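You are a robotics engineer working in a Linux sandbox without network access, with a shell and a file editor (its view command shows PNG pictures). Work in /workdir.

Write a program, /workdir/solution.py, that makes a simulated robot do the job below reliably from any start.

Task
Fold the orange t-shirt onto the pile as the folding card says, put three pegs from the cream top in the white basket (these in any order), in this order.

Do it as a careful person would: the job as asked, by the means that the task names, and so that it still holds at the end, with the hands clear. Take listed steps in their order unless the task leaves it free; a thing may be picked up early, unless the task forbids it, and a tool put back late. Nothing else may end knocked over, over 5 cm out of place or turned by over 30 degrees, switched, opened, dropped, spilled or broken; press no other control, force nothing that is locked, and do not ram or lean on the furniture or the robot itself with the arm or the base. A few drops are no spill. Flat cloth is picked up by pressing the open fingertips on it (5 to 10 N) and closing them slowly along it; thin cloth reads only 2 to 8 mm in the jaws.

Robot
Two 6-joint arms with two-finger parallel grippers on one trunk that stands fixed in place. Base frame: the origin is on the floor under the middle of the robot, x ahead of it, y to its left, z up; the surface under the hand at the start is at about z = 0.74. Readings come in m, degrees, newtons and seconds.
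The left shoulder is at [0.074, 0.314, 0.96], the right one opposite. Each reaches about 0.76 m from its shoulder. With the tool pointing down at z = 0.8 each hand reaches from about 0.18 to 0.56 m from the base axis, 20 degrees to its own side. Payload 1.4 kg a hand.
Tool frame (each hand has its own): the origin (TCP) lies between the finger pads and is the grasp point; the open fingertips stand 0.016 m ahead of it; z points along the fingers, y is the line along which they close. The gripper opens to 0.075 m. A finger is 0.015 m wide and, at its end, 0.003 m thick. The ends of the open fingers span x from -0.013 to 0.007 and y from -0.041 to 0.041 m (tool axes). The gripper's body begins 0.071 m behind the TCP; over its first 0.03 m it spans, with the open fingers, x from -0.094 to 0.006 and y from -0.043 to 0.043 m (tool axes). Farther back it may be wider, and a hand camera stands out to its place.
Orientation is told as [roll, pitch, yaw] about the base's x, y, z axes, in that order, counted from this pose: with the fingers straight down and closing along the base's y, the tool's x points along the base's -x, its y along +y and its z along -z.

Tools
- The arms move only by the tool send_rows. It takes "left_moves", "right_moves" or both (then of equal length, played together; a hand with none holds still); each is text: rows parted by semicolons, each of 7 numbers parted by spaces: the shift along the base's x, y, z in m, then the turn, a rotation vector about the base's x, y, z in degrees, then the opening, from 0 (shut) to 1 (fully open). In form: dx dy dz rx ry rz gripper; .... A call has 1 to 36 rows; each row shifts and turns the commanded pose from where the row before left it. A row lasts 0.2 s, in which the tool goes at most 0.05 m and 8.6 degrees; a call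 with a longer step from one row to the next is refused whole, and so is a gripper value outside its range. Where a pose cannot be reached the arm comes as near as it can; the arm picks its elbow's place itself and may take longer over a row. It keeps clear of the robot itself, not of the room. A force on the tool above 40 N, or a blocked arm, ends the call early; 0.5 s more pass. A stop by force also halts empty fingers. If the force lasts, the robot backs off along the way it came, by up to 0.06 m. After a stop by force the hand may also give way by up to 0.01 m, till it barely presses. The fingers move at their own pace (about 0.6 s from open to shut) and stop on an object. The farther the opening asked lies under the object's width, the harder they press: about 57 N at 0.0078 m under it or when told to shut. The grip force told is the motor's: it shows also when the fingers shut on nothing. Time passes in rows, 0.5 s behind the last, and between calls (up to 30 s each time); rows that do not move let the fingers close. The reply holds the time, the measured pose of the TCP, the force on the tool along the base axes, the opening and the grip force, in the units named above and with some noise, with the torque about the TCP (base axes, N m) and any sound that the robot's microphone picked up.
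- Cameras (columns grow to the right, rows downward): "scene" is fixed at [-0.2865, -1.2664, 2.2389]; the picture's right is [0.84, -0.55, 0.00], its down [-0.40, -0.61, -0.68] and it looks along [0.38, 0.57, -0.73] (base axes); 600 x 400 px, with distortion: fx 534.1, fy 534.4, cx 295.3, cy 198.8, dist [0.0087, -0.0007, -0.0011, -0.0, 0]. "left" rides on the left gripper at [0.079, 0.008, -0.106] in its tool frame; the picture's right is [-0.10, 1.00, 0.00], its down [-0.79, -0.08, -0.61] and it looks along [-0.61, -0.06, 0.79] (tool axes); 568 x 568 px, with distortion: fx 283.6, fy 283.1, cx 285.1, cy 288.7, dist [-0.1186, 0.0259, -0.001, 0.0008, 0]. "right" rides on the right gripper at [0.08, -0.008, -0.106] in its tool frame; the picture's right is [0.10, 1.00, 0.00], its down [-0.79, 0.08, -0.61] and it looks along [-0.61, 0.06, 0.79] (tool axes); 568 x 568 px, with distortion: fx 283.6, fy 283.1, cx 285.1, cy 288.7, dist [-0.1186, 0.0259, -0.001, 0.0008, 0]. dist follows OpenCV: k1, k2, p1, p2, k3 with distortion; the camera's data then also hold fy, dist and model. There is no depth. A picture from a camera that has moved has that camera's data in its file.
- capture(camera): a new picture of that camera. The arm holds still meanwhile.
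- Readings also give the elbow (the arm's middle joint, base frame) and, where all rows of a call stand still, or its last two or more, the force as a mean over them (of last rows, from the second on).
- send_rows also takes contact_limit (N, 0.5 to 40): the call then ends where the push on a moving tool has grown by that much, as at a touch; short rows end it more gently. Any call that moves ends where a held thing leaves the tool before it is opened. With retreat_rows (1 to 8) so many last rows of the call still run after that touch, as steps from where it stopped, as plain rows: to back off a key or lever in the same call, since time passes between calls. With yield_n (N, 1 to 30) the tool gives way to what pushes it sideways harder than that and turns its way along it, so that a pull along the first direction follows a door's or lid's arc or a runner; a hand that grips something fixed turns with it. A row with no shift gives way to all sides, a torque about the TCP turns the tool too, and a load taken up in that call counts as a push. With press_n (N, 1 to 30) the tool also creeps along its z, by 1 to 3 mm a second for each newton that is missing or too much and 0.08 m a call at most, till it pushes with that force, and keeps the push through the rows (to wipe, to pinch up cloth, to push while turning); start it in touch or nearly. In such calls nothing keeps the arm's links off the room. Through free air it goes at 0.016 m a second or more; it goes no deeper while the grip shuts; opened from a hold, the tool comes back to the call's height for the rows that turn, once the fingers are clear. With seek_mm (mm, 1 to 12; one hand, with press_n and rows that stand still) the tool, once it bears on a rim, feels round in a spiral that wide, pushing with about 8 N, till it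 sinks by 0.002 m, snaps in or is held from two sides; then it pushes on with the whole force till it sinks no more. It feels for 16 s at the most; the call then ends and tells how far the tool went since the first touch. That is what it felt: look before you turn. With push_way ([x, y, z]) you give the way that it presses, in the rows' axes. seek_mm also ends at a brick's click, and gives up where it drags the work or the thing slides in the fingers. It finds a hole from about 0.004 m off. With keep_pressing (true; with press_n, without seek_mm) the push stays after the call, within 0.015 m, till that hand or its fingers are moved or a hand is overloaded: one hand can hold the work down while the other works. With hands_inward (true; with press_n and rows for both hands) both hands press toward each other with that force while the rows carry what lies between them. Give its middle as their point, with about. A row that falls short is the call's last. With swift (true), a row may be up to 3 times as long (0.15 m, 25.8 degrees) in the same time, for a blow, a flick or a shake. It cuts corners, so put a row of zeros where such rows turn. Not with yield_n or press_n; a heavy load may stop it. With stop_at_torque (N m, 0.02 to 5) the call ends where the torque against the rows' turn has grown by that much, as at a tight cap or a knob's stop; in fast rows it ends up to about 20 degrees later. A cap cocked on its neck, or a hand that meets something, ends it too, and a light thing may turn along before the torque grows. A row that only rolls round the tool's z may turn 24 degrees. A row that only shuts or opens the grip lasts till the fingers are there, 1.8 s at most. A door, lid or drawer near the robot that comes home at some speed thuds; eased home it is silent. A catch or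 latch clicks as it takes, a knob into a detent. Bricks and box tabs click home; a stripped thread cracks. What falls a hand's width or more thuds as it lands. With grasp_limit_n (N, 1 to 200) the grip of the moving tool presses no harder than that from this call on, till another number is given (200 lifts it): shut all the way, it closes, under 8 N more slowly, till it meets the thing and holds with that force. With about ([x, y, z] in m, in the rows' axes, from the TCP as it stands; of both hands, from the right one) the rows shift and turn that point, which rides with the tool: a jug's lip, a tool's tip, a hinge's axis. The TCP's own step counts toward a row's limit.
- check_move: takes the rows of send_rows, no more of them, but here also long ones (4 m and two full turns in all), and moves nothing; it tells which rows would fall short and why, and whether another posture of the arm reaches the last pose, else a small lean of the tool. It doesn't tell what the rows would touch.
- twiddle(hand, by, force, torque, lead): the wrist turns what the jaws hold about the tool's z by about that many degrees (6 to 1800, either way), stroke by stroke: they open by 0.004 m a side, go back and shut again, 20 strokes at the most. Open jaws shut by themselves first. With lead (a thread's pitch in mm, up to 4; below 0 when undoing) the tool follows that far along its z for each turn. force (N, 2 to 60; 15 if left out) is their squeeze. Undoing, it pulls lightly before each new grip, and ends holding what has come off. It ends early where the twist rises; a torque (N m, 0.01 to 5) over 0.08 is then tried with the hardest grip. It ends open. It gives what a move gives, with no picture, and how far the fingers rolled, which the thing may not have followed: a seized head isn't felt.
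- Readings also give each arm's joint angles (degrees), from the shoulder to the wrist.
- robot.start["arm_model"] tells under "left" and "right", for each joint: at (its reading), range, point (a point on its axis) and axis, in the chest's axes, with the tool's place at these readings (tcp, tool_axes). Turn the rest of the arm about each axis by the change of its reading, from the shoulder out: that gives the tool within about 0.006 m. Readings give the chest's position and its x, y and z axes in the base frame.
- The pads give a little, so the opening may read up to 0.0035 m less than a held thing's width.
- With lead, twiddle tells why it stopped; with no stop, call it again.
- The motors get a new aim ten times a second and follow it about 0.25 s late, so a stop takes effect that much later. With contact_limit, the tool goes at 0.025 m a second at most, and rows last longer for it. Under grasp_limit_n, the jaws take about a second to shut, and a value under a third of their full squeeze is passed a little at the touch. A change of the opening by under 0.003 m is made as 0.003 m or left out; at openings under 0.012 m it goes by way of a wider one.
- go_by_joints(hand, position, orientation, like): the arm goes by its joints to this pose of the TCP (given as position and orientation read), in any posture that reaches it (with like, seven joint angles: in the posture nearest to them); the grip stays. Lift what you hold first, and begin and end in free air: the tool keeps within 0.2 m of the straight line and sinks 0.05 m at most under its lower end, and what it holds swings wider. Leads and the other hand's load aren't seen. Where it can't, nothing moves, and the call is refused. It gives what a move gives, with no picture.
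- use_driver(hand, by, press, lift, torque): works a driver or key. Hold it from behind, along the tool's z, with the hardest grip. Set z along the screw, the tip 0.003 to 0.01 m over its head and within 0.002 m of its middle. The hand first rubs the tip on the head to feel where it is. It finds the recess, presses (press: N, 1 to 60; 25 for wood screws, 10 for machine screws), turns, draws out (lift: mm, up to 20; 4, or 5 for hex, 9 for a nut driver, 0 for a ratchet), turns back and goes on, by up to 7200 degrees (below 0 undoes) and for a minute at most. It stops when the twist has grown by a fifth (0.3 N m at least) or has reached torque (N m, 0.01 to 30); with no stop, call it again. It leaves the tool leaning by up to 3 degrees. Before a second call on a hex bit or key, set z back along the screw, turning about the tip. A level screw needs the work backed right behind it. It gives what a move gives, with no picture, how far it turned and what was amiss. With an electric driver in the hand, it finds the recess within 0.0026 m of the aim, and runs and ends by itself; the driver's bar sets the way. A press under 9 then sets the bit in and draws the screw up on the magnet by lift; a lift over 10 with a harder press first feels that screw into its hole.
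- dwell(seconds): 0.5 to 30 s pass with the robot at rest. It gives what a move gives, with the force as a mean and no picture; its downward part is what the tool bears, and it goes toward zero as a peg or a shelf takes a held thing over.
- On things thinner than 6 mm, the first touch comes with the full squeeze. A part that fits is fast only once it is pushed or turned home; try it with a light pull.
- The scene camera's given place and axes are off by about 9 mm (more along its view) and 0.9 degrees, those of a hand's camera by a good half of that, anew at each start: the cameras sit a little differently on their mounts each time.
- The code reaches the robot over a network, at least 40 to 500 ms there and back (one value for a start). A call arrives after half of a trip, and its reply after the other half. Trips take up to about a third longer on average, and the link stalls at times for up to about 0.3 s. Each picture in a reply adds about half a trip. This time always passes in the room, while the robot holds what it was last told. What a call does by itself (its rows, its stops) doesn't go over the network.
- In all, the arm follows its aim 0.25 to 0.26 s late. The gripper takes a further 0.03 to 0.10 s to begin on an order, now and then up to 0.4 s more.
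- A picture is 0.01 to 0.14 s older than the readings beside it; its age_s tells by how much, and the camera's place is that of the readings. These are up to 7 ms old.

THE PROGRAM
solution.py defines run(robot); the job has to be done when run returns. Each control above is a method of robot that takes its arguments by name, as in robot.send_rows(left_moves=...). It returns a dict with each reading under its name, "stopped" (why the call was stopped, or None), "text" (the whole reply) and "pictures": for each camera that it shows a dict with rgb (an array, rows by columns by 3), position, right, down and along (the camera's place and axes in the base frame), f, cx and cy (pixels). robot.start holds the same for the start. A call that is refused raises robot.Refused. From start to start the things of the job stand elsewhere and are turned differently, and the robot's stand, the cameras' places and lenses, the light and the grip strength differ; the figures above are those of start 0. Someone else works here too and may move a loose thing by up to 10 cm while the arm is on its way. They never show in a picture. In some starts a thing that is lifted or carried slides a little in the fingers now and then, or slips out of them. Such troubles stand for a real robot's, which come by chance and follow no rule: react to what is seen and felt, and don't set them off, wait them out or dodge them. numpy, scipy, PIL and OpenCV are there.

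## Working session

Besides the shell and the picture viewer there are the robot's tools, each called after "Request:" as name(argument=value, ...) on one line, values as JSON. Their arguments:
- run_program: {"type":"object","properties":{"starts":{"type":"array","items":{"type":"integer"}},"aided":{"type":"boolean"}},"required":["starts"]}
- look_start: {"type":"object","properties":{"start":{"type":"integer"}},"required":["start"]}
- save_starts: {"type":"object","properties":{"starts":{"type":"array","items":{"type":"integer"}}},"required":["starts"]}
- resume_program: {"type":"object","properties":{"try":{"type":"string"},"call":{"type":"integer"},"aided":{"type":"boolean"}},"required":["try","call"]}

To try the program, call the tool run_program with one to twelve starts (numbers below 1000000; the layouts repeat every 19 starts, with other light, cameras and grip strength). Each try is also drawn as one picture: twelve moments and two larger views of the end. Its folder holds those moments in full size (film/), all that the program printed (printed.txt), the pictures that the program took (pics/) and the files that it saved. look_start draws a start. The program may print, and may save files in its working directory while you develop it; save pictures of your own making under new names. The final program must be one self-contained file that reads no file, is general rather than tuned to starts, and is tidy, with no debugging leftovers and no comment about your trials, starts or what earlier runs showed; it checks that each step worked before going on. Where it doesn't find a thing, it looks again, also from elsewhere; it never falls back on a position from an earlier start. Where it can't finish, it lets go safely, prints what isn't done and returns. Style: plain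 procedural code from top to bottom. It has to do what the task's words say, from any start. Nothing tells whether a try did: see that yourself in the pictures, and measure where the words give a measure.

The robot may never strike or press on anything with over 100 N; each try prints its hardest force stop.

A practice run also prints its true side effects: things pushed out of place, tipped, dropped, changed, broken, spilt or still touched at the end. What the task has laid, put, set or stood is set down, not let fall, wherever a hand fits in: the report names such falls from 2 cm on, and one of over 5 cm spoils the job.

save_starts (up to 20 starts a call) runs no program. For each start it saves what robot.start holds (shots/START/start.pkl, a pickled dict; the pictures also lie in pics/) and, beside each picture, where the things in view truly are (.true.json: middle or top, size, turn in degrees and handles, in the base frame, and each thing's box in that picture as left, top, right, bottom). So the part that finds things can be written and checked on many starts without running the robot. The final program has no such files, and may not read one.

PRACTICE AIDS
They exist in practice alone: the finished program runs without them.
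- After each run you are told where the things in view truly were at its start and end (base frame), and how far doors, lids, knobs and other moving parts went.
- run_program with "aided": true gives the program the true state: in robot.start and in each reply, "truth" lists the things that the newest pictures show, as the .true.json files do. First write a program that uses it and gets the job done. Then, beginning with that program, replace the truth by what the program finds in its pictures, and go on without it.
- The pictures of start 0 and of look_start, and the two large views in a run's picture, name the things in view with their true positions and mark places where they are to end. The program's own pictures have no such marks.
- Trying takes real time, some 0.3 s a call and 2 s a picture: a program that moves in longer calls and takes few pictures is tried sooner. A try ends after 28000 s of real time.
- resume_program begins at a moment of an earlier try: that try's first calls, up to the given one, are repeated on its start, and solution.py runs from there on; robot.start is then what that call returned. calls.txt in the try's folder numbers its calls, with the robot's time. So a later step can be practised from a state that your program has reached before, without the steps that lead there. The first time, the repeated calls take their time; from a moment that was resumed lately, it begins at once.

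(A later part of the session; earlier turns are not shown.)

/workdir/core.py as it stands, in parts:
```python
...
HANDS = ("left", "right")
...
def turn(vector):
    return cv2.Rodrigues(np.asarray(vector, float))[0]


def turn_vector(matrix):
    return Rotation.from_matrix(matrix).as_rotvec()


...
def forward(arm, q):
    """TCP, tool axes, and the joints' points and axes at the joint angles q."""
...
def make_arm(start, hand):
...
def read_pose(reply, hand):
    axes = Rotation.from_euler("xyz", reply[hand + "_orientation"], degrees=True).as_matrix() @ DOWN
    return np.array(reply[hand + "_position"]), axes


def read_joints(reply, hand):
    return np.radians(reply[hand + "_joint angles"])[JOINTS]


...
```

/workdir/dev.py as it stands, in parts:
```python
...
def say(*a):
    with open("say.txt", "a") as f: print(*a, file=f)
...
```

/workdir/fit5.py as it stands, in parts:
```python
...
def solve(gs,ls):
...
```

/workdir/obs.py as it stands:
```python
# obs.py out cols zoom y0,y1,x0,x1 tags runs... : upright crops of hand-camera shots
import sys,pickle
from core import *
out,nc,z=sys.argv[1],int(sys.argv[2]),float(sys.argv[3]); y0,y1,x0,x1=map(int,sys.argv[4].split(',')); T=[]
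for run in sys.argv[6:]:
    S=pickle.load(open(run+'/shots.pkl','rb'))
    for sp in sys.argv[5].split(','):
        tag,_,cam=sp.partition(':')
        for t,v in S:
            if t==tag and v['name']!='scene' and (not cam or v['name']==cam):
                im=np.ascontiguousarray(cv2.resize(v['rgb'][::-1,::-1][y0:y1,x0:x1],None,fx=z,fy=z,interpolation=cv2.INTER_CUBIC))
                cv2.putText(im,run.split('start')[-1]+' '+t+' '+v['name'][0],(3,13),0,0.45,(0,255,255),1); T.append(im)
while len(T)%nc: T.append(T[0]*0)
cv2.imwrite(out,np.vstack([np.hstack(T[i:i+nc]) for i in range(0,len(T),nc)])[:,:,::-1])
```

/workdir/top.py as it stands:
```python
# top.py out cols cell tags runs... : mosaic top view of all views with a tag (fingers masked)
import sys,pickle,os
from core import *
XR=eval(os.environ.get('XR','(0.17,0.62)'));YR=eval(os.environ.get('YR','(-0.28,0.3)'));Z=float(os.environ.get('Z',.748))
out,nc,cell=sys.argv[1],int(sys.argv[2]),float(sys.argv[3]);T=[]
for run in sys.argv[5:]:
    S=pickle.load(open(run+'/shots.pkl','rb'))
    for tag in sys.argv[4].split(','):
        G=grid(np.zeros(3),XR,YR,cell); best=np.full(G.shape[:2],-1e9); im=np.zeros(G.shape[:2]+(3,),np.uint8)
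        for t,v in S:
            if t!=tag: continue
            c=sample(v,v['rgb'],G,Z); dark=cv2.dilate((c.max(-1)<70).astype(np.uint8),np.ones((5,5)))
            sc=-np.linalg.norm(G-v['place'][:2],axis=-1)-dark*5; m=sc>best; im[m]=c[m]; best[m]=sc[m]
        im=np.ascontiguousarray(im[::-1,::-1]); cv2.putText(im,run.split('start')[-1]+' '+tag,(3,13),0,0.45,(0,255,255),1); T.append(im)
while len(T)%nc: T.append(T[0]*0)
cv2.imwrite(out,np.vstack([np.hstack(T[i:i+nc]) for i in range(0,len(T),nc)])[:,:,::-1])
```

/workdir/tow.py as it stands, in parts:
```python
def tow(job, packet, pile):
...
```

```bash
cd /workdir && awk '/MARK turned/,0' runs/017_start60/say.txt | cut -c1-220; for n in 38 36 27; do echo == $n; grep -E "TURNED|pinched|folding place|FAR" runs/017_start$n/say.txt | cut -c1-250; done; python3 obs.py v/a.png 4 0.7 0,568,0,568 turned,tow1,tow2,tow3,tow4,staged runs/017_start60; python3 top.py v/b.png 4 0.0013 far4,turned runs/017_start60 runs/017_start38 runs/017_start36 runs/017_start27
```

```text
MARK turned call 60
  #61 send_rows [] t=98.7 wall=703 stop=None | l [0.2453, 0.0931, 0.7638] F[1.0, -0.5, 2.2] w0.0361 0.0 | r [0.2547, -0.0644, 0.7675] F[0.3, -0.4, 1.2] w0.0361 0.1
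above l [2.6 3.3 2.8] rot [-0.3  0.9 -1. ] r [ 2.2 -0.8  4.1] rot [0.4 0.3 1.2]
  #62 send_rows [] t=99.5 wall=712 stop=None | l [0.2437, 0.0873, 0.7644] F[0.7, 0.9, 2.3] w0.0361 0.2 | r [0.254, -0.0614, 0.768] F[0.2, -0.3, 2.2] w0.0361 0.0
  #63 send_rows [] t=100.7 wall=725 stop=None | l [0.2567, 0.0722, 0.7563] F[-2.7, 4.2, 16.5] w0.0361 0.0 | r [0.2631, -0.0502, 0.7588] F[-1.6, -2.5, 14.0] w0.0359 0.1
bear {'left': -7.5, 'right': -5.0}
  #64 send_rows [] t=101.4 wall=734 stop=None | l [0.2564, 0.0724, 0.7572] F[2.4, -1.7, 0.5] w0.0361 0.3 | r [0.2635, -0.0491, 0.7593] F[-0.1, -0.6, 8.5] w0.0359 0.1
bear {'left': 8.5, 'right': 0.5}
  #65 send_rows [] t=102.2 wall=742 stop=None | l [0.2596, 0.0688, 0.7557] F[-2.4, 3.4, 14.5] w0.0359 0.1 | r [0.2635, -0.0492, 0.7593] F[0.1, -1.5, 7.3] w0.0359 0.2
bear {'left': -5.5, 'right': 1.7000000000000002}
  #66 send_rows [] t=103.0 wall=750 stop=None | l [0.2605, 0.0683, 0.756] F[0.9, -0.3, 4.6] w0.0361 0.4 | r [0.2635, -0.0492, 0.7591] F[-0.4, -2.5, 10.1] w0.0359 0.1
down l [ 18.6 -23.1  -3.3] rot [-3.4 -4.6  1.6] r [11.5 14.9 -4. ] rot [ 2.5 -2.9 -0.6]
  #67 send_rows [] t=109.8 wall=881 stop=None | l [0.261, 0.0677, 0.7572] F[0.4, -0.5, 5.4] w0.003 18.5 | r [0.2666, -0.0466, 0.7598] F[-0.4, -1.4, 8.6] w0.0037 52.8
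pinched {'left': 0.003, 'right': 0.0037} l [ 19.2 -23.1  -2.5] rot [-3.6 -4.7  1.9] r [15.4 17.5 -3.1] rot [ 3.2 -3.4 -1.2]
  #68 send_rows [] t=115.0 wall=980 stop=None | l [0.6472, 0.1148, 0.7727] F[-9.5, 2.3, 0.9] w0.0025 16.6 | r [0.6544, -0.0324, 0.7841] F[2.1, 0.5, 1.6] w0.0035 53.2
half end l [-3.8 -5.7  6.5] rot [ 0.8  0.1 -0.2] r [-5.2  8.7 14.3] rot [-0.4 -0.5  0.5]
  #69 send_rows [] t=115.7 wall=993 stop=None | l [0.6559, 0.117, 0.7729] F[-9.5, 1.0, 2.1] w0.0025 16.9 | r [0.661, -0.0366, 0.7738] F[-6.8, -0.9, 3.8] w0.0035 52.9
  #70 send_rows [] t=117.8 wall=1022 stop=None | l [0.685, 0.1217, 0.7833] F[7.5, -1.9, -2.1] w0.0225 0.0 | r [0.6909, -0.0389, 0.791] F[-2.3, -0.7, -1.3] w0.0223 0.1
  #71 send_rows [] t=121.2 wall=1032 stop=None | l [0.4497, 0.2295, 0.9184] F[-0.6, -0.1, -2.1] w0.0745 0.0 | r [0.4825, -0.177, 0.9278] F[-2.3, -0.5, -1.8] w0.075 0.0
  #72 send_rows [] t=124.0 wall=1036 stop=None | l [0.4188, 0.4123, 0.9273] F[4.1, 0.4, 0.3] w0.0745 0.0
  #73 send_rows [] t=126.0 wall=1039 stop=None | r [0.3963, 0.0214, 1.0198] F[-2.2, -2.5, -1.9] w0.075 0.0
PACKET [20.9563 -1.0133 -1.1638] 86
MARK half call 74
  #75 send_rows [] t=129.0 wall=1044 stop=None | r [0.3705, -0.3901, 0.9729] F[-4.6, 1.4, -2.5] w0.075 0.0
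  #77 send_rows [] t=132.5 wall=1053 stop=None | r [0.5923, 0.0266, 0.7931] F[1.4, 0.7, 2.1] w0.075 0.0
above r [ 3.7  0.9 20. ] rot [-0.7 -0.8 -0.7]
  #78 send_rows [] t=133.3 wall=1065 stop=None | r [0.5871, 0.0244, 0.7769] F[5.5, 2.8, 1.5] w0.075 0.0
  #79 send_rows [] t=135.0 wall=1087 stop=None | r [0.5945, 0.0294, 0.775] F[-2.2, -1.1, 3.7] w0.072 0.1
bear {'right': 0.2999999999999998}
down r [5.3 3.7 1.7] rot [-1.2 -2.  -0.6]
  #80 send_rows [] t=139.2 wall=1148 stop=None | r [0.3318, -0.1394, 0.7655] F[3.3, 3.1, 1.9] w0.072 0.0
slid r [3.9 6.8 1.8] rot [-0.3 -0.3  0.7]
  #81 send_rows [] t=140.0 wall=1159 stop=None | r [0.3288, -0.1454, 0.7651] F[3.3, 3.3, 1.9] w0.072 0.0
slid r [0.5 1.2 1.8] rot [-0.5 -0.6  0.7]
  #82 send_rows [] t=141.0 wall=1171 stop=None | r [0.3295, -0.1432, 0.8109] F[0.7, 0.1, -1.5] w0.072 0.1
  #83 send_rows [] t=142.6 wall=1173 stop=None | r [0.3225, -0.1483, 0.9686] F[-0.8, -0.5, -1.6] w0.075 0.0
PACKET [  14.3425   31.0836 -263.0709] 54
MARK staged call 84
  #85 send_rows [] t=144.5 wall=1176 stop=None | l [0.4125, 0.2122, 0.9277] F[-3.3, 0.9, -1.8] w0.0745 0.0
  #86 send_rows [] t=146.5 wall=1181 stop=None | r [0.339, -0.2185, 0.7771] F[0.5, 0.6, 1.2] w0.0403 0.1
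above r [-2.5  2.   9.1] rot [-0.1  0.1 -0.5]
  #87 send_rows [] t=147.3 wall=1190 stop=None | r [0.3409, -0.2206, 0.7734] F[-2.2, 0.3, 0.9] w0.0403 0.0
  #88 send_rows [] t=148.5 wall=1205 stop=None | r [0.3411, -0.2208, 0.7612] F[-2.8, -0.5, 11.6] w0.0403 0.1
bear {'right': -2.5999999999999996}
  #89 send_rows [] t=149.3 wall=1216 stop=None | r [0.3412, -0.2208, 0.7614] F[-1.9, -0.8, 10.8] w0.0403 0.1
bear {'right': -1.8000000000000007}
down r [ 0.2  0.1 -6. ] rot [-0.5  0.3  0.1]
  #90 send_rows [] t=161.1 wall=1354 stop=None | r [0.3421, -0.2157, 0.7619] F[-1.5, 0.5, 9.3] w0.0037 53.3
pinched {'right': 0.0037} r [ 1.1  5.8 -6. ] rot [-2.2  0.4  0.1]
  #91 send_rows [] t=163.5 wall=1395 stop=None | r [0.3543, -0.3107, 0.8682] F[-4.2, 0.4, -1.2] w0.0035 53.6
  #93 send_rows [] t=165.2 wall=1416 stop=None | r [0.3733, -0.4117, 0.867] F[-3.9, 2.4, -1.7] w0.0035 53.0
  #95 send_rows [] t=167.7 wall=1442 stop=None | r [0.3842, -0.4723, 0.8065] F[-4.8, 3.4, 1.5] w0.0035 53.1
laid r [-3.5  6.9  5.4] rot [-0.5  0.1  1.2]
  #97 send_rows [] t=168.6 wall=1453 stop=None | r [0.3862, -0.4752, 0.805] F[-4.8, 4.2, 1.7] w0.0035 53.2
laid r [-1.6  3.6  4. ] rot [-0.7  0.4  1. ]
  #99 send_rows [] t=170.5 wall=1472 stop=None | r [0.3951, -0.4966, 0.8447] F[-0.4, 0.9, -2.3] w0.0416 0.0
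  #100 send_rows [] t=172.1 wall=1479 stop=None | r [0.3826, -0.3908, 0.9498] F[1.3, -0.6, 0.3] w0.075 0.1
  #102 send_rows [] t=173.6 wall=1483 stop=None | r [0.3812, -0.3919, 0.9507] F[4.6, -1.2, 1.1] w0.075 0.0
  #104 send_rows [] t=175.6 wall=1486 stop=None | r [0.3798, -0.394, 0.9547] F[-5.5, 2.3, -1.7] w0.075 0.1
DONE done (0.049, 0.004)
PILE MOVED [-0.037  -2.9998  0.    ]
== 38
pinched {'right': 0.0032, 'left': 0.0029} r [15.4 -0.9 -6. ] rot [ 3.4  1.1 -0.1] l [ 13.2 -21.6  -2.2] rot [4. 4. 1.]
pinched {'right': 0.0032, 'left': 0.0} r [ 5.2 -0.9 -5.2] rot [1.3 0.7 0.2] l [ 15.5 -14.2  -2.1] rot [-1.8 -3.6  1. ]
FAR [0.097 0.054] [0.0805 0.1933] None
folding place (np.float64(0.52), array([ 0.23 , -0.038,  0.   ]))
TURNED [  1.6366 -27.3356 -85.8291] [0.0852 0.1072] [0.0853 0.1064]
pinched {'left': 0.0, 'right': 0.0034} l [ 14.5 -17.6  -0.6] rot [-3.1 -3.1  1.2] r [12.2 15.6 -1.7] rot [ 1.9 -2.6 -0.9]
pinched {'right': 0.0078} r [ 4.9  3.2 -1.2] rot [-0.9 -0.5 -0.1]
== 36
pinched {'right': 0.0032, 'left': 0.0023} r [ 8.9  0.6 -5.1] rot [-2.   0.4 -0.7] l [ 9.  -3.4 -5.5] rot [-2.9 -0.6 -0.2]
pinched {'right': 0.0029, 'left': 0.0} r [ 6.1  0.2 -6.3] rot [-1.3  0.4 -0.6] l [ 17.3 -17.5  -4.9] rot [-1.2 -4.3  1.7]
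FAR [0.1006 0.0671] [0.0834 0.2073] None
folding place (np.float64(0.58), array([ 0.2403, -0.1114,  0.15  ]))
TURNED [  4.8845 -35.7956 -57.5174] [0.0996 0.0996] [0.0996 0.0993]
pinched {'left': 0.0021, 'right': 0.0032} l [ 11.4 -19.7  -3.3] rot [-2.4 -4.2  0.8] r [15.8 11.3 -0.5] rot [ 2.7 -1.7 -1.4]
pinched {'right': 0.0035} r [ 2.3  4.7 -5.1] rot [-1.1 -1.   0.3]
== 27
pinched {'left': 0.0036, 'right': 0.0031} l [12.6  1.1 -7. ] rot [-2.4  0.7 -0.2] r [ 5.2 14.1 -5.1] rot [-1.5  2.4 -0.5]
pinched {'left': 0.0039, 'right': 0.0} l [ 7.3 -2.  -6. ] rot [-1.7  0.4 -0.2] r [ 9.9  6.6 -4.6] rot [ 1.9 -1.6 -0. ]
FAR [0.1002 0.0713] [0.0728 0.1887] None
folding place (np.float64(0.5000000000000001), array([ 0.23  ,  0.0088, -0.    ]))
TURNED [ 7.995  15.8915 30.8496] [0.0854 0.0895] [0.0854 0.0895]
pinched {'left': 0.0025, 'right': 0.0028} l [ 19.6 -21.5  -3.7] rot [-3.9 -3.9  1.8] r [ 9.5 19.2 -4. ] rot [ 1.9 -3.5 -1. ]
pinched {'right': 0.0048} r [ 2.6  3.8 -7.3] rot [-1.2 -0.5  0.2]
```

View /workdir/v/a.png

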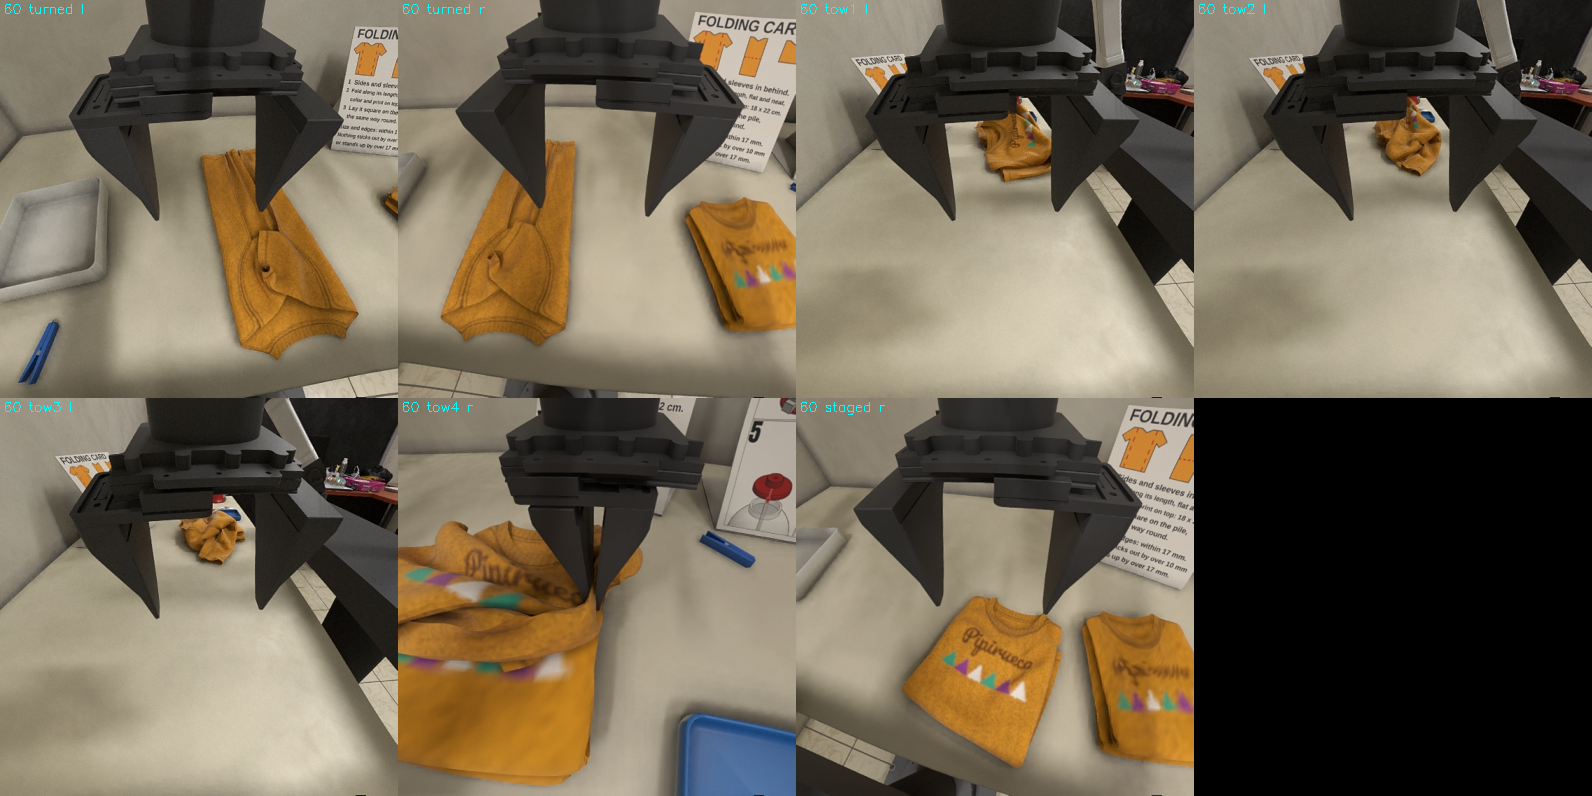

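View /workdir/v/b.png

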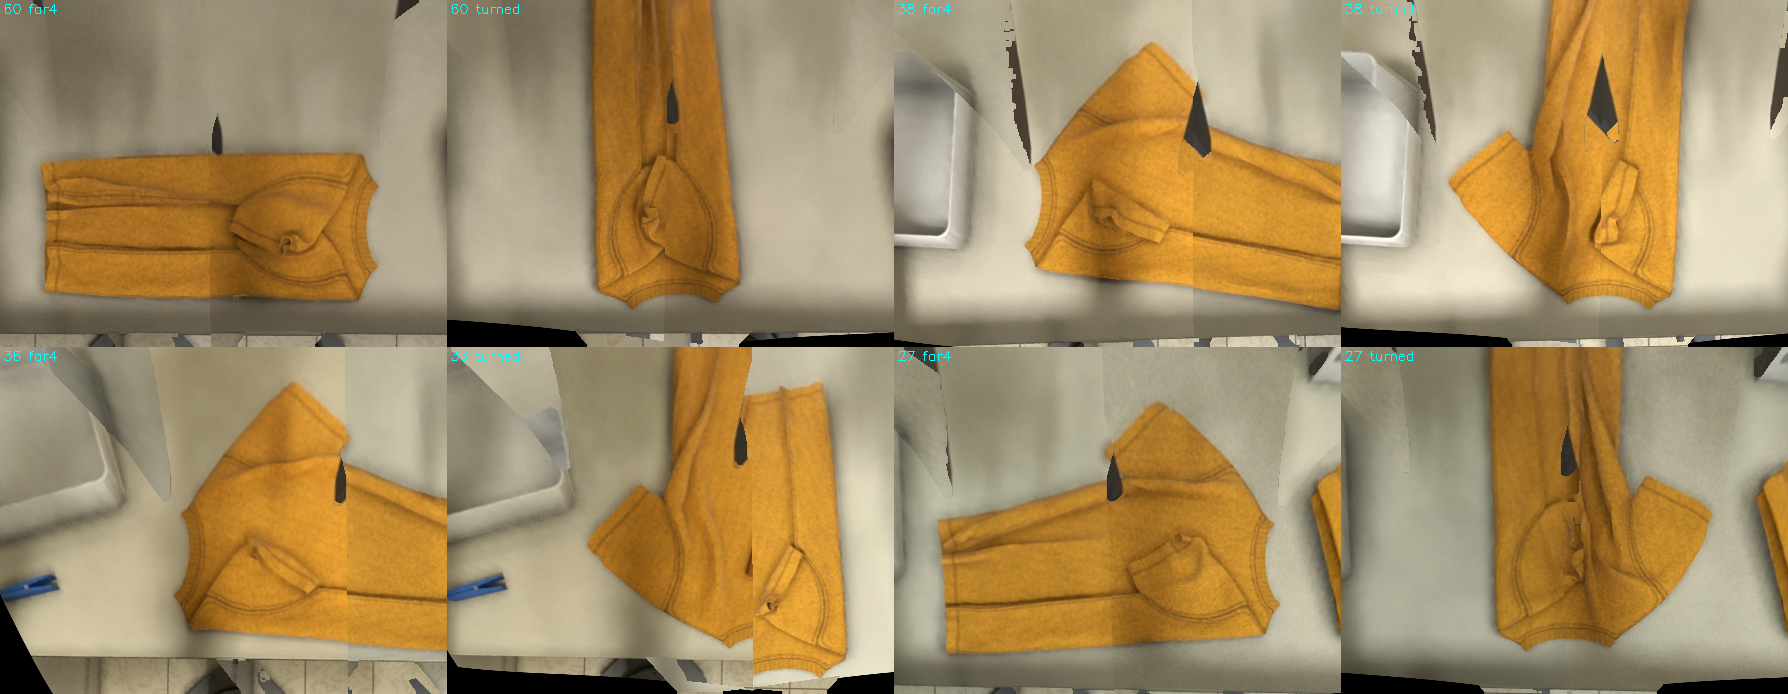

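```bash
cd /workdir
cat stiff.py; cat tow.py; python3 - <<'E'
import pickle
L=pickle.load(open('/workdir/runs/017_start60/log.pkl','rb'))
print(L[63][1]); print(L[63][2]['text']); print(L[67][1]); print(L[67][2]['text']); print(L[90][2]['text'])
E
```

```text
import pickle,glob
from core import *
np.set_printoptions(precision=2,suppress=True,linewidth=200)
X=[];Y=[];N=[]
for f in sorted(glob.glob('runs/00[5678]_*/log.pkl')):
    L=pickle.load(open(f,'rb')); st=L[0][2]
    if 'arm_model' not in st: continue
    for h in HANDS:
        arm=make_arm(st,h); p,a=arm['command']
        for n,kw,r in L[1:]:
            if n!='send_rows': continue
            if 'press_n' in kw or r['stopped'] or 'approached' in r['text']: break
            if h+'_moves' not in kw: continue
            for row in kw[h+'_moves'].split(';'):
                row=np.array(row.split(),float); p=p+row[:3]; a=turn(np.radians(row[3:6]))@a
            q=read_joints(r,h); tcp,tool,pts,d=forward(arm,q); J=np.r_[np.cross(d,tcp-pts).T,d.T]
            mp,ma=read_pose(r,h); dq=np.linalg.solve(J,np.r_[mp-p,turn_vector(ma@a.T)])
            X.append(dq);Y.append(J.T@np.r_[r[h+'_force'],r[h+'_moment']]);N.append(f)
X=np.array(X);Y=np.array(Y)
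for j in range(6):
    k=np.polyfit(X[:,j],Y[:,j],1); print(j,'k',k,'res',np.std(Y[:,j]-np.polyval(k,X[:,j])).round(3),'tau sd',Y[:,j].std().round(3),'dq sd deg',np.degrees(X[:,j].std()).round(2),'mean',np.degrees(X[:,j].mean()).round(2), np.corrcoef(X[:,j],Y[:,j])[0,1].round(2))
print(len(X))


def tow(job, packet, pile):
    hand, axle, opening = "right", 0.17, VAR["open"]
    centre = np.array([0.12, 0.0])
    edge = np.array(VAR["edge"])
    way = unit(edge - centre)
    spot = edge - way * (opening / 2 - 0.005)
    goal = np.r_[to_world(pile, [-0.113, 0]), pile[2]]
    first, last = packet[2] + bearing(way), pile[2] + bearing(way)
    lean, axes = level_pinch(job, hand, to_world(packet, spot), first + np.pi / 2, to_world(goal, spot))
    yaw = bearing(axes[:, 1]) - np.pi / 2
    say("tow pinch", lean, yaw)
    pinch(job, {hand: (to_world(packet, spot), axes, opening)}, CLOTH + 0.004)
    snap(job, "pick0", "left")
    a, b = to_world(packet, spot - axle * way), to_world(goal, spot - axle * way)
    reach = np.linalg.norm(b - a) * 0.4
    points = [a, a + reach * heading(first), b - reach * heading(last), b]
    path = []
    for s in np.linspace(0, 1, 26)[1:]:
        p = [(1 - s) * x + s * y for x, y in zip(points, points[1:])]
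        p = [(1 - s) * x + s * y for x, y in zip(p, p[1:])]
        direction = unit(p[1] - p[0])
        xy = (1 - s) * p[0] + s * p[1] + axle * direction
        left = np.linalg.norm(xy - to_world(goal, spot))
        z = min(TABLE + 0.01 + 0.6 * s, PILE_TOP + VAR["lift"])
        path.append(within_reach(job, hand, at(xy, z), tool_axes(yaw + wrap(bearing(direction) - first)), 0.9) + (0.0,))
    for i, tag in ((slice(0, 10), "pick1"), (slice(10, 15), "pick2"), (slice(15, 20), "lay0"), (slice(20, None), "lay1")):
        carry(job, {hand: path[i]})
        snap(job, tag, "left")
        keep(tag, look(job, "right"))
    xy, axes = path[-1][0][:2], tool_axes(yaw + wrap(last - first))
    onward = heading(last)
    carry(job, {hand: [within_reach(job, hand, at(xy + d * onward, PILE_TOP + z), axes, 0.9) + (0.0,)
                       for d, z in ((-0.01, 0.7 * VAR["lift"]), (-0.018, 0.4 * VAR["lift"]), (-0.015, 0.014), (-0.005, 0.008), (0.004, 0.006))]})
    settle(job, [hand], tries=1)
    say("laid", *miss(job, [hand]))
    snap(job, "lay2", "left")
    lag = lag_of(job, hand)
    tip, axes = job[hand]["goal"]
    play(job, {hand: [(tip + lag + at(d * onward, z), axes, g) for d, z, g in ((0, 0.002, 0.2), (0.002, 0.004, 0.4), (0.004, 0.006, 0.55), (0.008, 0.008, 0.55), (0.014, 0.02, 0.55), (0.016, 0.06, 0.55))]})
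    snap(job, "lay3", "left")
{'left_moves': '-0.00000 -0.00000 -0.00786 0.00000 0.00000 0.00000 0.48000; -0.00000 -0.00000 -0.00786 0.00000 0.00000 0.00000 0.48000; -0.00000 -0.00000 -0.00786 0.00000 0.00000 0.00000 0.48000', 'right_moves': '-0.00000 -0.00000 -0.00840 0.00000 0.00000 0.00000 0.48000; -0.00000 -0.00000 -0.00840 0.00000 0.00000 0.00000 0.48000; -0.00000 -0.00000 -0.00840 0.00000 0.00000 0.00000 0.48000'}
t: 100.7
left_position: [0.2567, 0.0722, 0.7563]
left_orientation: [1.8, -29.5, -88.1]
left_force: [-2.7, 4.2, 16.5]
left_moment: [0.07, -0.06, -0.02]
left_width: 0.0361
left_gripper_force: 0.0
left_joint angles: [44.1, 19.7, 0.0, 143.9, -6.9, 71.4, -39.7]
left_elbow: [0.1379, 0.2241, 1.2089]
right_position: [0.2631, -0.0502, 0.7588]
right_orientation: [-2.0, -29.2, 93.7]
right_force: [-1.6, -2.5, 14.0]
right_moment: [-0.09, -0.03, -0.02]
right_width: 0.0359
right_gripper_force: 0.1
right_joint angles: [45.9, 22.4, 0.0, 137.8, -2.2, 70.2, -43.4]
right_elbow: [0.144, -0.213, 1.2039]
left joints allow a turn about the tool's z of: [20.0, -40.0]
right joints allow a turn about the tool's z of: [60.0, -30.0]
chest position: [-0.0003, 0.0001, 0.9602]
chest axes: [[1.0, 0.0, 0.0003], [0.0, 1.0, 0.0], [-0.0003, 0.0, 1.0]]
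{'left_moves': '0.00000 0.00000 0.00000 0.00000 0.00000 0.00000 0.36000; 0.00000 0.00000 0.00000 0.00000 0.00000 0.00000 0.24000; 0.00000 0.00000 0.00000 0.00000 0.00000 0.00000 0.13440; 0.00000 0.00000 0.00000 0.00000 0.00000 0.00000 0.00000', 'right_moves': '0.00000 0.00000 0.00000 0.00000 0.00000 0.00000 0.36000; 0.00000 0.00000 0.00000 0.00000 0.00000 0.00000 0.24000; 0.00000 0.00000 0.00000 0.00000 0.00000 0.00000 0.13440; 0.00000 0.00000 0.00000 0.00000 0.00000 0.00000 0.00000'}
t: 109.8
left_position: [0.261, 0.0677, 0.7572]
left_orientation: [3.0, -30.6, -88.9]
left_force: [0.4, -0.5, 5.4]
left_mean force: [0.97, -0.45, 5.23]
left_moment: [-0.08, -0.14, 0.01]
left_width: 0.003
left_gripper_force: 18.5
left_joint angles: [44.1, 19.9, 0.0, 143.9, -8.6, 71.3, -39.8]
left_elbow: [0.139, 0.2238, 1.2082]
right_position: [0.2666, -0.0466, 0.7598]
right_orientation: [-3.1, -30.0, 94.6]
right_force: [-0.4, -1.4, 8.6]
right_mean force: [-0.86, -1.67, 8.34]
right_moment: [0.03, -0.08, -0.06]
right_width: 0.0037
right_gripper_force: 52.8
right_joint angles: [45.9, 22.5, 0.0, 137.7, -3.3, 70.2, -43.8]
right_elbow: [0.144, -0.213, 1.2039]
left joints allow a turn about the tool's z of: [20.0, -40.0]
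right joints allow a turn about the tool's z of: [60.0, -30.0]
chest position: [-0.0001, 0.0001, 0.9602]
chest axes: [[1.0, 0.0, 0.0001], [0.0, 1.0, 0.0], [-0.0001, 0.0, 1.0]]
t: 161.1
left_position: [0.4153, 0.2113, 0.9303]
left_orientation: [-3.0, -15.1, -86.4]
left_force: [-2.4, 0.3, -0.6]
left_mean force: [-2.82, 0.61, -1.42]
left_moment: [-0.01, 0.0, -0.05]
left_width: 0.0745
left_gripper_force: 0.0
left_joint angles: [13.5, 22.6, 0.0, 87.5, 68.3, 74.7, -73.0]
left_elbow: [0.1781, 0.2719, 1.204]
right_position: [0.3421, -0.2157, 0.7619]
right_orientation: [2.9, 1.3, -6.5]
right_force: [-1.5, 0.5, 9.3]
right_mean force: [-2.11, 0.21, 8.71]
right_moment: [0.09, -0.02, -0.07]
right_width: 0.0037
right_gripper_force: 53.3
right_joint angles: [12.1, 32.5, 0.0, 117.4, 30.4, 86.8, 18.6]
right_elbow: [0.2181, -0.2662, 1.1827]
right joints allow a turn about the tool's z of: [100.0, -140.0]
chest position: [-0.0001, 0.0002, 0.9602]
chest axes: [[1.0, 0.0, 0.0001], [0.0, 1.0, -0.0001], [-0.0001, 0.0001, 1.0]]
```

```bash
cd /workdir && sed -i "s#runs/00\[5678\]_\*#runs/01[1237]_*#" stiff.py && cat >> stiff.py <<'E'
import matplotlib
E
python3 stiff.py 2>&1 | tail -9; python3 - <<'E'
import pickle,glob,re
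for f in sorted(glob.glob('/workdir/runs/01[1237]_*/say.txt')):
    for l in open(f):
        m=re.findall(r'\| ([lr]) \[[^\]]*\] F\[[^\]]*\] w([\d.]+) ([\d.]+)',l)
        for h,w,g in m:
            if 0.001<float(w)<0.009 and 2<float(g)<35: print(f[14:27],l.split()[0],h,w,g,end=' ; ')
E
```

```text
2 k [48.41 -0.01] res 0.797 tau sd 1.186 dq sd deg 1.04 mean -0.26 0.74
3 k [4.29 0.15] res 0.746 tau sd 0.754 dq sd deg 1.49 mean 0.47 0.15
4 k [8.41 0.  ] res 0.161 tau sd 0.195 dq sd deg 0.75 mean 0.01 0.57
5 k [4.71 0.01] res 0.107 tau sd 0.126 dq sd deg 0.81 mean 0.04 0.53
1637
Traceback (most recent call last):
  File "/workdir/stiff.py", line 23, in <module>
    import matplotlib
ModuleNotFoundError: No module named 'matplotlib'
011_start16/s #38 l 0.004 21.4 ; 011_start16/s #38 r 0.002 29.5 ; 011_start16/s #39 l 0.004 20.7 ; 011_start16/s #39 r 0.002 29.9 ; 011_start16/s #40 l 0.004 20.7 ; 011_start16/s #40 r 0.002 30.4 ; 011_start16/s #49 r 0.0038 19.3 ; 011_start16/s #50 r 0.0038 19.3 ; 011_start16/s #52 r 0.0038 19.0 ; 011_start16/s #54 r 0.0038 19.2 ; 011_start16/s #55 r 0.0038 19.4 ; 011_start16/s #65 r 0.0084 32.2 ; 011_start16/s #67 r 0.0084 31.2 ; 011_start16/s #69 r 0.0084 31.3 ; 011_start16/s #70 r 0.0084 30.7 ; 011_start16/s #72 r 0.0076 27.2 ; 011_start16/s #73 r 0.0076 26.4 ; 011_start16/s #76 r 0.0074 25.6 ; 011_start16/s #78 r 0.0074 25.6 ; 011_start16/s #79 r 0.0074 26.3 ; 011_start18/s #19 r 0.0025 11.1 ; 011_start18/s #20 r 0.0023 10.3 ; 011_start18/s #21 r 0.0023 10.3 ; 011_start18/s #49 r 0.0042 18.5 ; 011_start18/s #50 r 0.0042 17.9 ; 011_start18/s #52 r 0.0042 18.0 ; 011_start18/s #54 r 0.0042 18.2 ; 011_start18/s #55 r 0.0042 18.0 ; 011_start37/s #21 r 0.0031 12.8 ; 011_start37/s #22 r 0.0031 12.0 ; 011_start37/s #23 r 0.0031 13.0 ; 011_start37/s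 #40 l 0.0043 17.2 ; 011_start37/s #40 r 0.0023 12.7 ; 011_start37/s #41 l 0.0043 16.2 ; 011_start37/s #41 r 0.0023 12.4 ; 011_start37/s #42 l 0.0043 16.5 ; 011_start37/s #42 r 0.0023 12.4 ; 011_start37/s #50 r 0.0035 16.0 ; 011_start37/s #51 r 0.0035 16.0 ; 011_start37/s #53 r 0.0035 16.1 ; 011_start37/s #55 r 0.0035 15.9 ; 011_start37/s #56 r 0.0035 16.6 ; 011_start37/s #67 r 0.0062 18.5 ; 011_start56/s #21 r 0.0023 34.8 ; 011_start56/s #22 r 0.0023 33.9 ; 011_start56/s #23 r 0.0023 34.5 ; 011_start56/s #42 l 0.0031 13.9 ; 011_start56/s #42 r 0.0023 27.7 ; 011_start56/s #43 l 0.0031 13.8 ; 011_start56/s #43 r 0.002 27.6 ; 011_start56/s #44 l 0.0031 14.2 ; 011_start56/s #44 r 0.002 27.6 ; 011_start56/s #54 r 0.0023 28.3 ; 011_start56/s #55 r 0.0023 28.5 ; 011_start56/s #57 r 0.0023 28.5 ; 011_start56/s #59 r 0.0023 28.5 ; 011_start56/s #60 r 0.0023 28.7 ; 011_start56/s #72 r 0.0074 26.2 ; 011_start56/s #74 r 0.0074 25.5 ; 011_start56/s #76 r 0.0074 25.7 ; 011_start56/s #77 r 0.0074 25.2 ; 011_start56/s #79 r 0.0062 19.0 ; 011_start56/s #80 r 0.0062 18.3 ; 011_start56/s #83 r 0.0062 19.2 ; 011_start56/s #85 r 0.0059 18.4 ; 011_start56/s #86 r 0.0059 18.4 ; 011_start6/sa #22 r 0.0034 12.7 ; 011_start6/sa #23 r 0.0032 12.7 ; 011_start6/sa #24 r 0.0032 12.3 ; 011_start6/sa #41 l 0.0034 16.7 ; 011_start6/sa #41 r 0.0022 14.7 ; 011_start6/sa #42 l 0.0034 16.0 ; 011_start6/sa #42 r 0.0022 14.4 ; 011_start6/sa #43 l 0.0034 16.3 ; 011_start6/sa #43 r 0.0022 14.7 ; 011_start6/sa #53 r 0.0025 21.2 ; 011_start6/sa #54 r 0.0025 21.3 ; 011_start6/sa #56 r 0.0025 21.4 ; 011_start6/sa #58 r 0.0025 21.4 ; 011_start6/sa #59 r 0.0025 20.7 ; 011_start75/s #38 r 0.0024 16.6 ; 011_start75/s #39 r 0.0024 17.6 ; 011_start75/s #40 r 0.0024 16.8 ; 011_start75/s #65 r 0.0061 23.8 ; 011_start75/s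 #67 r 0.0061 22.7 ; 011_start75/s #69 r 0.0061 23.1 ; 011_start75/s #70 r 0.0061 22.6 ; 013_start113/ #25 r 0.0023 8.6 ; 013_start113/ #26 r 0.0023 8.6 ; 013_start113/ #27 r 0.0023 8.4 ; 013_start113/ #42 r 0.0025 10.6 ; 013_start113/ #43 r 0.0025 9.3 ; 013_start113/ #44 r 0.0025 10.5 ; 013_start113/ #64 r 0.004 16.8 ; 013_start113/ #65 r 0.004 16.4 ; 013_start113/ #66 r 0.004 16.3 ; 013_start17/s #24 l 0.0026 19.7 ; 013_start17/s #25 l 0.0024 17.9 ; 013_start17/s #26 l 0.0024 18.0 ; 013_start17/s #45 l 0.0017 28.0 ; 013_start17/s #46 l 0.0017 28.3 ; 013_start17/s #47 l 0.0017 28.5 ; 013_start17/s #83 r 0.0036 21.0 ; 013_start17/s #85 r 0.0031 19.3 ; 013_start17/s #87 r 0.0026 17.0 ; 013_start17/s #88 r 0.0026 16.5 ; 013_start17/s #90 r 0.0029 16.8 ; 013_start17/s #91 r 0.0026 16.6 ; 013_start19/s #24 l 0.0037 24.0 ; 013_start19/s #25 l 0.0037 23.0 ; 013_start19/s #26 l 0.0037 23.3 ; 013_start19/s #43 l 0.0026 10.1 ; 013_start19/s #43 r 0.0041 19.2 ; 013_start19/s #44 l 0.0026 10.2 ; 013_start19/s #44 r 0.0041 18.8 ; 013_start19/s #45 l 0.0026 9.6 ; 013_start19/s #45 r 0.0041 19.3 ; 013_start19/s #63 l 0.0078 9.6 ; 013_start19/s #64 l 0.0078 7.9 ; 013_start19/s #65 l 0.0078 7.5 ; 013_start19/s #66 l 0.0078 7.4 ; 013_start35/s #26 r 0.0026 22.1 ; 013_start35/s #27 r 0.0026 21.2 ; 013_start35/s #28 r 0.0026 21.8 ; 013_start35/s #49 l 0.0036 18.0 ; 013_start35/s #49 r 0.002 31.9 ; 013_start35/s #50 l 0.0036 17.7 ; 013_start35/s #50 r 0.002 31.6 ; 013_start35/s #51 l 0.0036 18.2 ; 013_start35/s #51 r 0.002 31.0 ; 013_start35/s #88 r 0.004 10.9 ; 013_start35/s #90 r 0.004 10.3 ; 013_start35/s #92 r 0.0036 9.9 ; 013_start35/s #93 r 0.0036 10.0 ; 013_start35/s #95 r 0.0036 10.0 ; 013_start35/s #96 r 0.0036 9.9 ; 013_start94/s #24 l 0.0034 22.8 ; 013_start94/s #24 r 0.0025 34.2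 ; 013_start94/s #25 l 0.0034 22.6 ; 013_start94/s #25 r 0.0025 33.7 ; 013_start94/s #26 l 0.0034 23.1 ; 013_start94/s #26 r 0.0025 34.0 ; 013_start94/s #43 l 0.0038 18.0 ; 013_start94/s #43 r 0.0027 11.4 ; 013_start94/s #44 l 0.0038 17.2 ; 013_start94/s #44 r 0.0027 11.2 ; 013_start94/s #45 l 0.0038 17.6 ; 013_start94/s #45 r 0.0027 10.9 ; 017_start132/ #23 r 0.0026 7.6 ; 017_start132/ #24 r 0.0026 7.7 ; 017_start132/ #25 r 0.0026 7.4 ; 017_start132/ #43 r 0.0023 14.3 ; 017_start132/ #44 r 0.0023 14.5 ; 017_start132/ #45 r 0.0023 14.0 ; 017_start27/s #28 r 0.0031 34.7 ; 017_start27/s #45 l 0.0039 20.7 ; 017_start27/s #46 l 0.0039 19.6 ; 017_start27/s #47 l 0.0039 20.2 ; 017_start27/s #65 r 0.0028 25.0 ; 017_start27/s #66 r 0.0028 25.0 ; 017_start27/s #67 r 0.0028 24.4 ; 017_start34/s #23 r 0.0029 9.9 ; 017_start34/s #24 r 0.0027 9.7 ; 017_start34/s #25 r 0.0027 9.6 ; 017_start34/s #64 l 0.0029 19.5 ; 017_start34/s #65 l 0.0027 19.0 ; 017_start34/s #66 l 0.0027 19.2 ; 017_start34/s #85 r 0.0061 29.1 ; 017_start36/s #25 l 0.0023 33.6 ; 017_start36/s #26 l 0.0023 33.3 ; 017_start36/s #27 l 0.0023 33.2 ; 017_start36/s #65 l 0.0021 30.3 ; 017_start36/s #66 l 0.002 29.3 ; 017_start36/s #67 l 0.002 30.2 ; 017_start38/s #67 r 0.0034 15.9 ; 017_start38/s #68 r 0.0033 15.4 ; 017_start38/s #69 r 0.0033 15.6 ; 017_start60/s #25 l 0.0035 34.7 ; 017_start60/s #25 r 0.0032 23.3 ; 017_start60/s #26 l 0.0035 34.1 ; 017_start60/s #26 r 0.0032 23.1 ; 017_start60/s #27 l 0.0035 34.5 ; 017_start60/s #27 r 0.0032 23.6 ; 017_start60/s #44 l 0.0035 16.1 ; 017_start60/s #44 r 0.0023 9.6 ; 017_start60/s #45 l 0.0032 14.9 ; 017_start60/s #45 r 0.0023 8.7 ; 017_start60/s #46 l 0.0032 14.8 ; 017_start60/s #46 r 0.0023 8.0 ; 017_start60/s #67 l 0.003 18.5 ; 017_start60/s #68 l 0.0025 16.6 ; 017_start60/s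 #69 l 0.0025 16.9 ; 
```

```bash
cd /workdir && cat > stiff.py <<'E'
import pickle,glob
from core import *
np.set_printoptions(precision=2,suppress=True,linewidth=200)
X=[];Y=[];N=[];Q=[]
for f in sorted(glob.glob('runs/01[1237]_*/log.pkl')):
    L=pickle.load(open(f,'rb')); st=L[0][2]
    if 'arm_model' not in st: continue
    for h in HANDS:
        arm=make_arm(st,h); p,a=arm['command']; prev=None
        for n,kw,r in L[1:]:
            if n!='send_rows': continue
            if 'press_n' in kw or r['stopped'] or 'approached' in r['text']: break
            if h+'_moves' not in kw: continue
            for row in kw[h+'_moves'].split(';'):
                row=np.array(row.split(),float); p=p+row[:3]; a=turn(np.radians(row[3:6]))@a
            q=read_joints(r,h); tcp,tool,pts,d=forward(arm,q); J=np.r_[np.cross(d,tcp-pts).T,d.T]
            mp,ma=read_pose(r,h); dq=np.linalg.solve(J,np.r_[mp-p,turn_vector(ma@a.T)])
            tau=J.T@np.r_[r[h+'_force'],r[h+'_moment']]
            if prev is not None and np.linalg.norm(mp-prev[0])<0.02:
                X.append(dq-prev[1]);Y.append(tau-prev[2]);N.append(f)
            prev=(mp,dq,tau)
X=np.array(X);Y=np.array(Y);N=np.array(N)
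for j in range(6):
    k=(X[:,j]@Y[:,j])/(X[:,j]@X[:,j]); print(j,'k',k.round(1),'inv',((Y[:,j]@Y[:,j])/(X[:,j]@Y[:,j])).round(1),'res',np.std(Y[:,j]-k*X[:,j]).round(3),'tau sd',Y[:,j].std().round(3),'dq sd deg',np.degrees(X[:,j].std()).round(2), np.corrcoef(X[:,j],Y[:,j])[0,1].round(2))
print(len(X))
for f in sorted(set(N)):
    m=N==f; print(f[5:18],m.sum(),np.array([(X[m,j]@Y[m,j])/(X[m,j]@X[m,j]) for j in range(6)]))
E
python3 stiff.py
```

```text
0 k 26.5 inv 769.7 res 0.307 tau sd 0.313 dq sd deg 0.13 0.18
1 k 52.0 inv 88.1 res 0.837 tau sd 1.297 dq sd deg 1.16 0.77
2 k 42.3 inv 134.1 res 0.671 tau sd 0.791 dq sd deg 0.61 0.53
3 k 8.8 inv 71.4 res 0.566 tau sd 0.604 dq sd deg 1.38 0.35
4 k 9.1 inv 40.3 res 0.16 tau sd 0.182 dq sd deg 0.55 0.48
5 k 2.7 inv 95.0 res 0.088 tau sd 0.09 dq sd deg 0.32 0.16
660
011_start16/l 26 [53.84 55.15 37.32  7.45  3.02 -9.41]
011_start18/l 29 [13.24 60.91 62.21  8.29  7.83  1.89]
011_start37/l 29 [13.43 52.52  7.72 19.53 11.07 11.63]
011_start56/l 37 [-37.51  57.28  74.85  13.36   5.25   4.  ]
011_start6/lo 33 [32.74 52.06 31.31 15.92  3.21 -5.85]
011_start75/l 28 [17.67 62.93 62.5   0.83 10.54  4.59]
013_start113/ 29 [52.74 82.93 60.85  7.05 10.58  4.52]
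013_start17/l 27 [111.24  67.84  49.12   5.27   2.42   2.29]
013_start19/l 29 [ 0.99 66.43 56.62 -1.32  2.59  1.15]
013_start35/l 39 [29.08 44.6   4.36 22.06  6.91  6.92]
013_start41/l 33 [-15.93  67.43  50.44  16.31   9.13   3.21]
013_start94/l 29 [46.23 68.91 51.05  5.23  7.97  8.21]
017_start132/ 50 [43.75 49.28 52.26  8.08  8.82  4.27]
017_start27/l 52 [-36.6   40.38  64.09   4.12  12.96   2.8 ]
017_start34/l 22 [44.55 46.37 18.05 15.18 13.99  3.71]
017_start36/l 52 [63.79 49.7  42.69  6.07 10.62  4.82]
017_start38/l 58 [15.41 52.54 27.4   7.88 13.5   0.45]
017_start60/l 58 [34.78 45.16 25.71 11.2  11.17  2.1 ]
```

```bash
cd /workdir && grep -n "grasp_limit" e*.py | head; sed -n 1,60p e7.py; grep -h "grasp_limit" runs/*/say.txt | head -20 | cut -c1-200
```

```text
HALF_WIDTH = 0.092


def fold_flap(job, shirt, side, fold, var, tag):
    hem, sleeve = ("right", "left") if np.sin(shirt[2]) > 0 else ("left", "right")
    flip = np.array([1, side])
    op = 0.036
    tip, inward = np.array([0.3407, 0.2561]), np.array([-0.282, -0.959])
    plan = {hem: (np.array([0.013, 0.1665 + 0.004 - op / 2]), np.array([0, -1.0]), np.array([0.013, 0.1345 - 0.014]))}
    mode = var["sleeve"] if tag == "near" else "U"
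    if mode == "U":
        c = tip + inward * var["dc"]
        plan[sleeve] = (c, np.array([0.959, -0.282]), c + [0.0, -0.04])
    else:
        plan[sleeve] = (tip + inward * (var["d0"] + op / 2), inward, tip + inward * (var["d0"] + op) + [0.005, -0.028])
    grasps = {}
    for hand, (uv, closing, held) in plan.items():
        xy = to_world(shirt, uv * flip)
        grasps[hand] = (xy, level_pinch(job, hand, at(xy, CLOTH), shirt[2] + bearing(closing * flip) + np.pi / 2), op)
    pinch(job, grasps)
    snap(job, tag + "0", *HANDS)
    start = {hand: to_frame(shirt, true_pose(job, hand)[0]) * flip for hand in HANDS}
    drag = {hem: 0.010, sleeve: 0.003 if mode == "U" else 0.010}
    say("start", start)
    last = {hem: 0.0, sleeve: var["last"]}

    def pose(hand, t):
        share = t / np.pi
        held = plan[hand][2]
        axis = fold(held[0]) + drag[hand]
        r = (start[hand][1] - axis) * (1 - share) + (held[1] - fold(held[0])) * share
        uv = np.array([start[hand][0] * (1 - share) + held[0] * share, axis + r * np.cos(t)])
        tip = at(to_world(shirt, uv * flip), CLOTH + 0.007 + ((var["k"] - 0.2 * share) * r + 0.008) * np.sin(t) + last[hand] * share ** 3)
        flat = tool_axes(bearing(grasps[hand][1][:, 1]) - np.pi / 2)
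        axes = between((0, grasps[hand][1], 0), (0, flat, 0), share)[1]
        if tag == "far" and hand == sleeve:
            axes = between((0, grasps[hand][1], 0), (0, turn(0.5 * np.cross(at(side * heading(shirt[2] + np.pi / 2), 0), UP)) @ flat, 0), share)[1]
        return within_reach(job, hand, tip, axes, 0.8) + (0.0,)

    carry(job, {hand: [pose(hand, t) for t in np.linspace(0.2, np.pi, 14)] for hand in HANDS})
    say("end", *miss(job, HANDS))
    settle(job, HANDS, tries=1)
    say("settled", *miss(job, HANDS))
    snap(job, tag + "2", *HANDS)
    onward = at(-side * heading(shirt[2] + np.pi / 2), 0)
    here = {hand: job[hand]["goal"] for hand in HANDS}
    P = lambda hand, d, z: within_reach(job, hand, here[hand][0] + d * onward + z * UP, here[hand][1], 0.3)
    steps = ((0.001, 0.001, 0.3), (0.003, 0.001, 0.3), (0.005, 0.001, 0.3), (0.015, 0.002, 0.3), (0.028, 0.005, 0.3), (0.04, 0.015, 0.3), (0.04, 0.04, 0.3))
    play(job, {hand: [P(hand, d, z) + (g if hand == hem or mode == "V" else 0.5,) for d, z, g in steps] for hand in HANDS})
    snap(job, tag + "3", *HANDS)
    shirt = shirt + np.r_[-0.008 * onward[:2], 0]
    return shirt


def slide(job, shirt, spots, goal, force):
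    """Presses on the cloth at these spots of its frame and slides it to the goal."""
    def place(hand, frame):
        xy = to_world(frame, spots[hand])
        return xy, level_pinch(job, hand, at(xy, CLOTH), frame[2] + np.pi / 2), 0.045
```

```bash
cd /workdir && cat lay.py; python3 - <<'E'
import pickle,numpy as np,cv2
T=[]
for n in (0,1,7,10,14,16):
    s=pickle.load(open(f'/workdir/shots/{n}/start.pkl','rb'))
    row=[cv2.resize(s['pictures'][c]['rgb'][::-1,::-1],(400,400),interpolation=cv2.INTER_AREA) for c in ('left','right')]
    T.append(np.hstack(row))
cv2.imwrite('/workdir/v/a.png',np.vstack([np.hstack(T[i:i+2]) for i in (0,2,4)])[:,:,::-1])
E
```

```text
import json,glob,pickle
from core import *
def things(n):
    D={}
    for f in glob.glob(f'shots/{n}/pics/*.true.json'):
        d=json.load(open(f))
        for t in (d if isinstance(d,list) else d.get('things',d)):
            if 'centre' in t: D[(t['name'],tuple(np.round(t['centre'],2)))]=t
    return list(D.values())
def tframe(T):
    c = np.array(T['own_corners'])[:, :2]; o = (c[0] + c[1]) / 2; u = (c[2] + c[3]) / 2 - o
    v = (c[0] - c[1]) + (c[3] - c[2]); u2 = np.array([v[1], -v[0]]); u = u2 * np.sign(u2 @ u)
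    return np.r_[o, bearing(u)]
if __name__=='__main__':
    tiles=[];S=240
    P=lambda p:np.round(np.stack([(0.7-np.array(p)[...,1])*S,(0.95-np.array(p)[...,0])*S],-1)).astype(np.int32)
    for n in range(19):
        im=np.full((int(0.95*S),int(1.65*S),3),255,np.uint8)
        for x in np.arange(0,1,.1): cv2.line(im,P([x,.7]),P([x,-1]),(225,225,225))
        for y in np.arange(-.9,.7,.1): cv2.line(im,P([0,y]),P([1,y]),(225,225,225) if abs(y)>.01 else (150,150,150))
        for s in(1,-1):
            for r in (.53,.65): cv2.circle(im,P([.06,s*.3]),int(r*S),(150,200,150))
        line=f'{n:2d}'
        for t in things(n):
            if 'own_corners' in t:
                f=tframe(t); cv2.polylines(im,[P(to_world(f,OUTLINE))],True,(0,120,255),2); c=to_world(f,[.22,0]); line+=f' shirt {c[0]:.3f} {c[1]:+.3f} {np.degrees(f[2]):+.0f}'
            elif 'size' in t:
                a,b=t['size'][:2]; f=np.r_[t['centre'][:2],np.radians(t['yaw'])]
                col={'peg':(255,0,0),'white basket':(90,90,90),'blue scrap tray':(255,180,0)}.get(t['name'],(0,0,200) if 'folded' in t['name'] else (0,160,0))
                cv2.polylines(im,[P(to_world(f,np.array([[1,1],[1,-1],[-1,-1],[-1,1]])*[a/2,b/2]))],True,col,1)
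                if 'folded' in t['name'] and t['centre'][2]>.76: pl=f' pile {f[0]:.3f} {f[1]:+.3f} {t["yaw"]+90:+.0f} r={np.hypot(f[0]-.06,f[1]+.3):.2f} b={np.degrees(np.arctan2(f[1]+.3,f[0]-.06)):.0f}'
        print(line,pl)
        cv2.putText(im,str(n),(3,15),0,.6,(0,0,0),2); cv2.rectangle(im,(0,0),im.shape[1::-1],(0,0,0)); tiles.append(im)
    tiles.append(tiles[0]*0+255)
    cv2.imwrite('v/lay.png',np.vstack([np.hstack(tiles[i:i+4]) for i in range(0,20,4)]))
```

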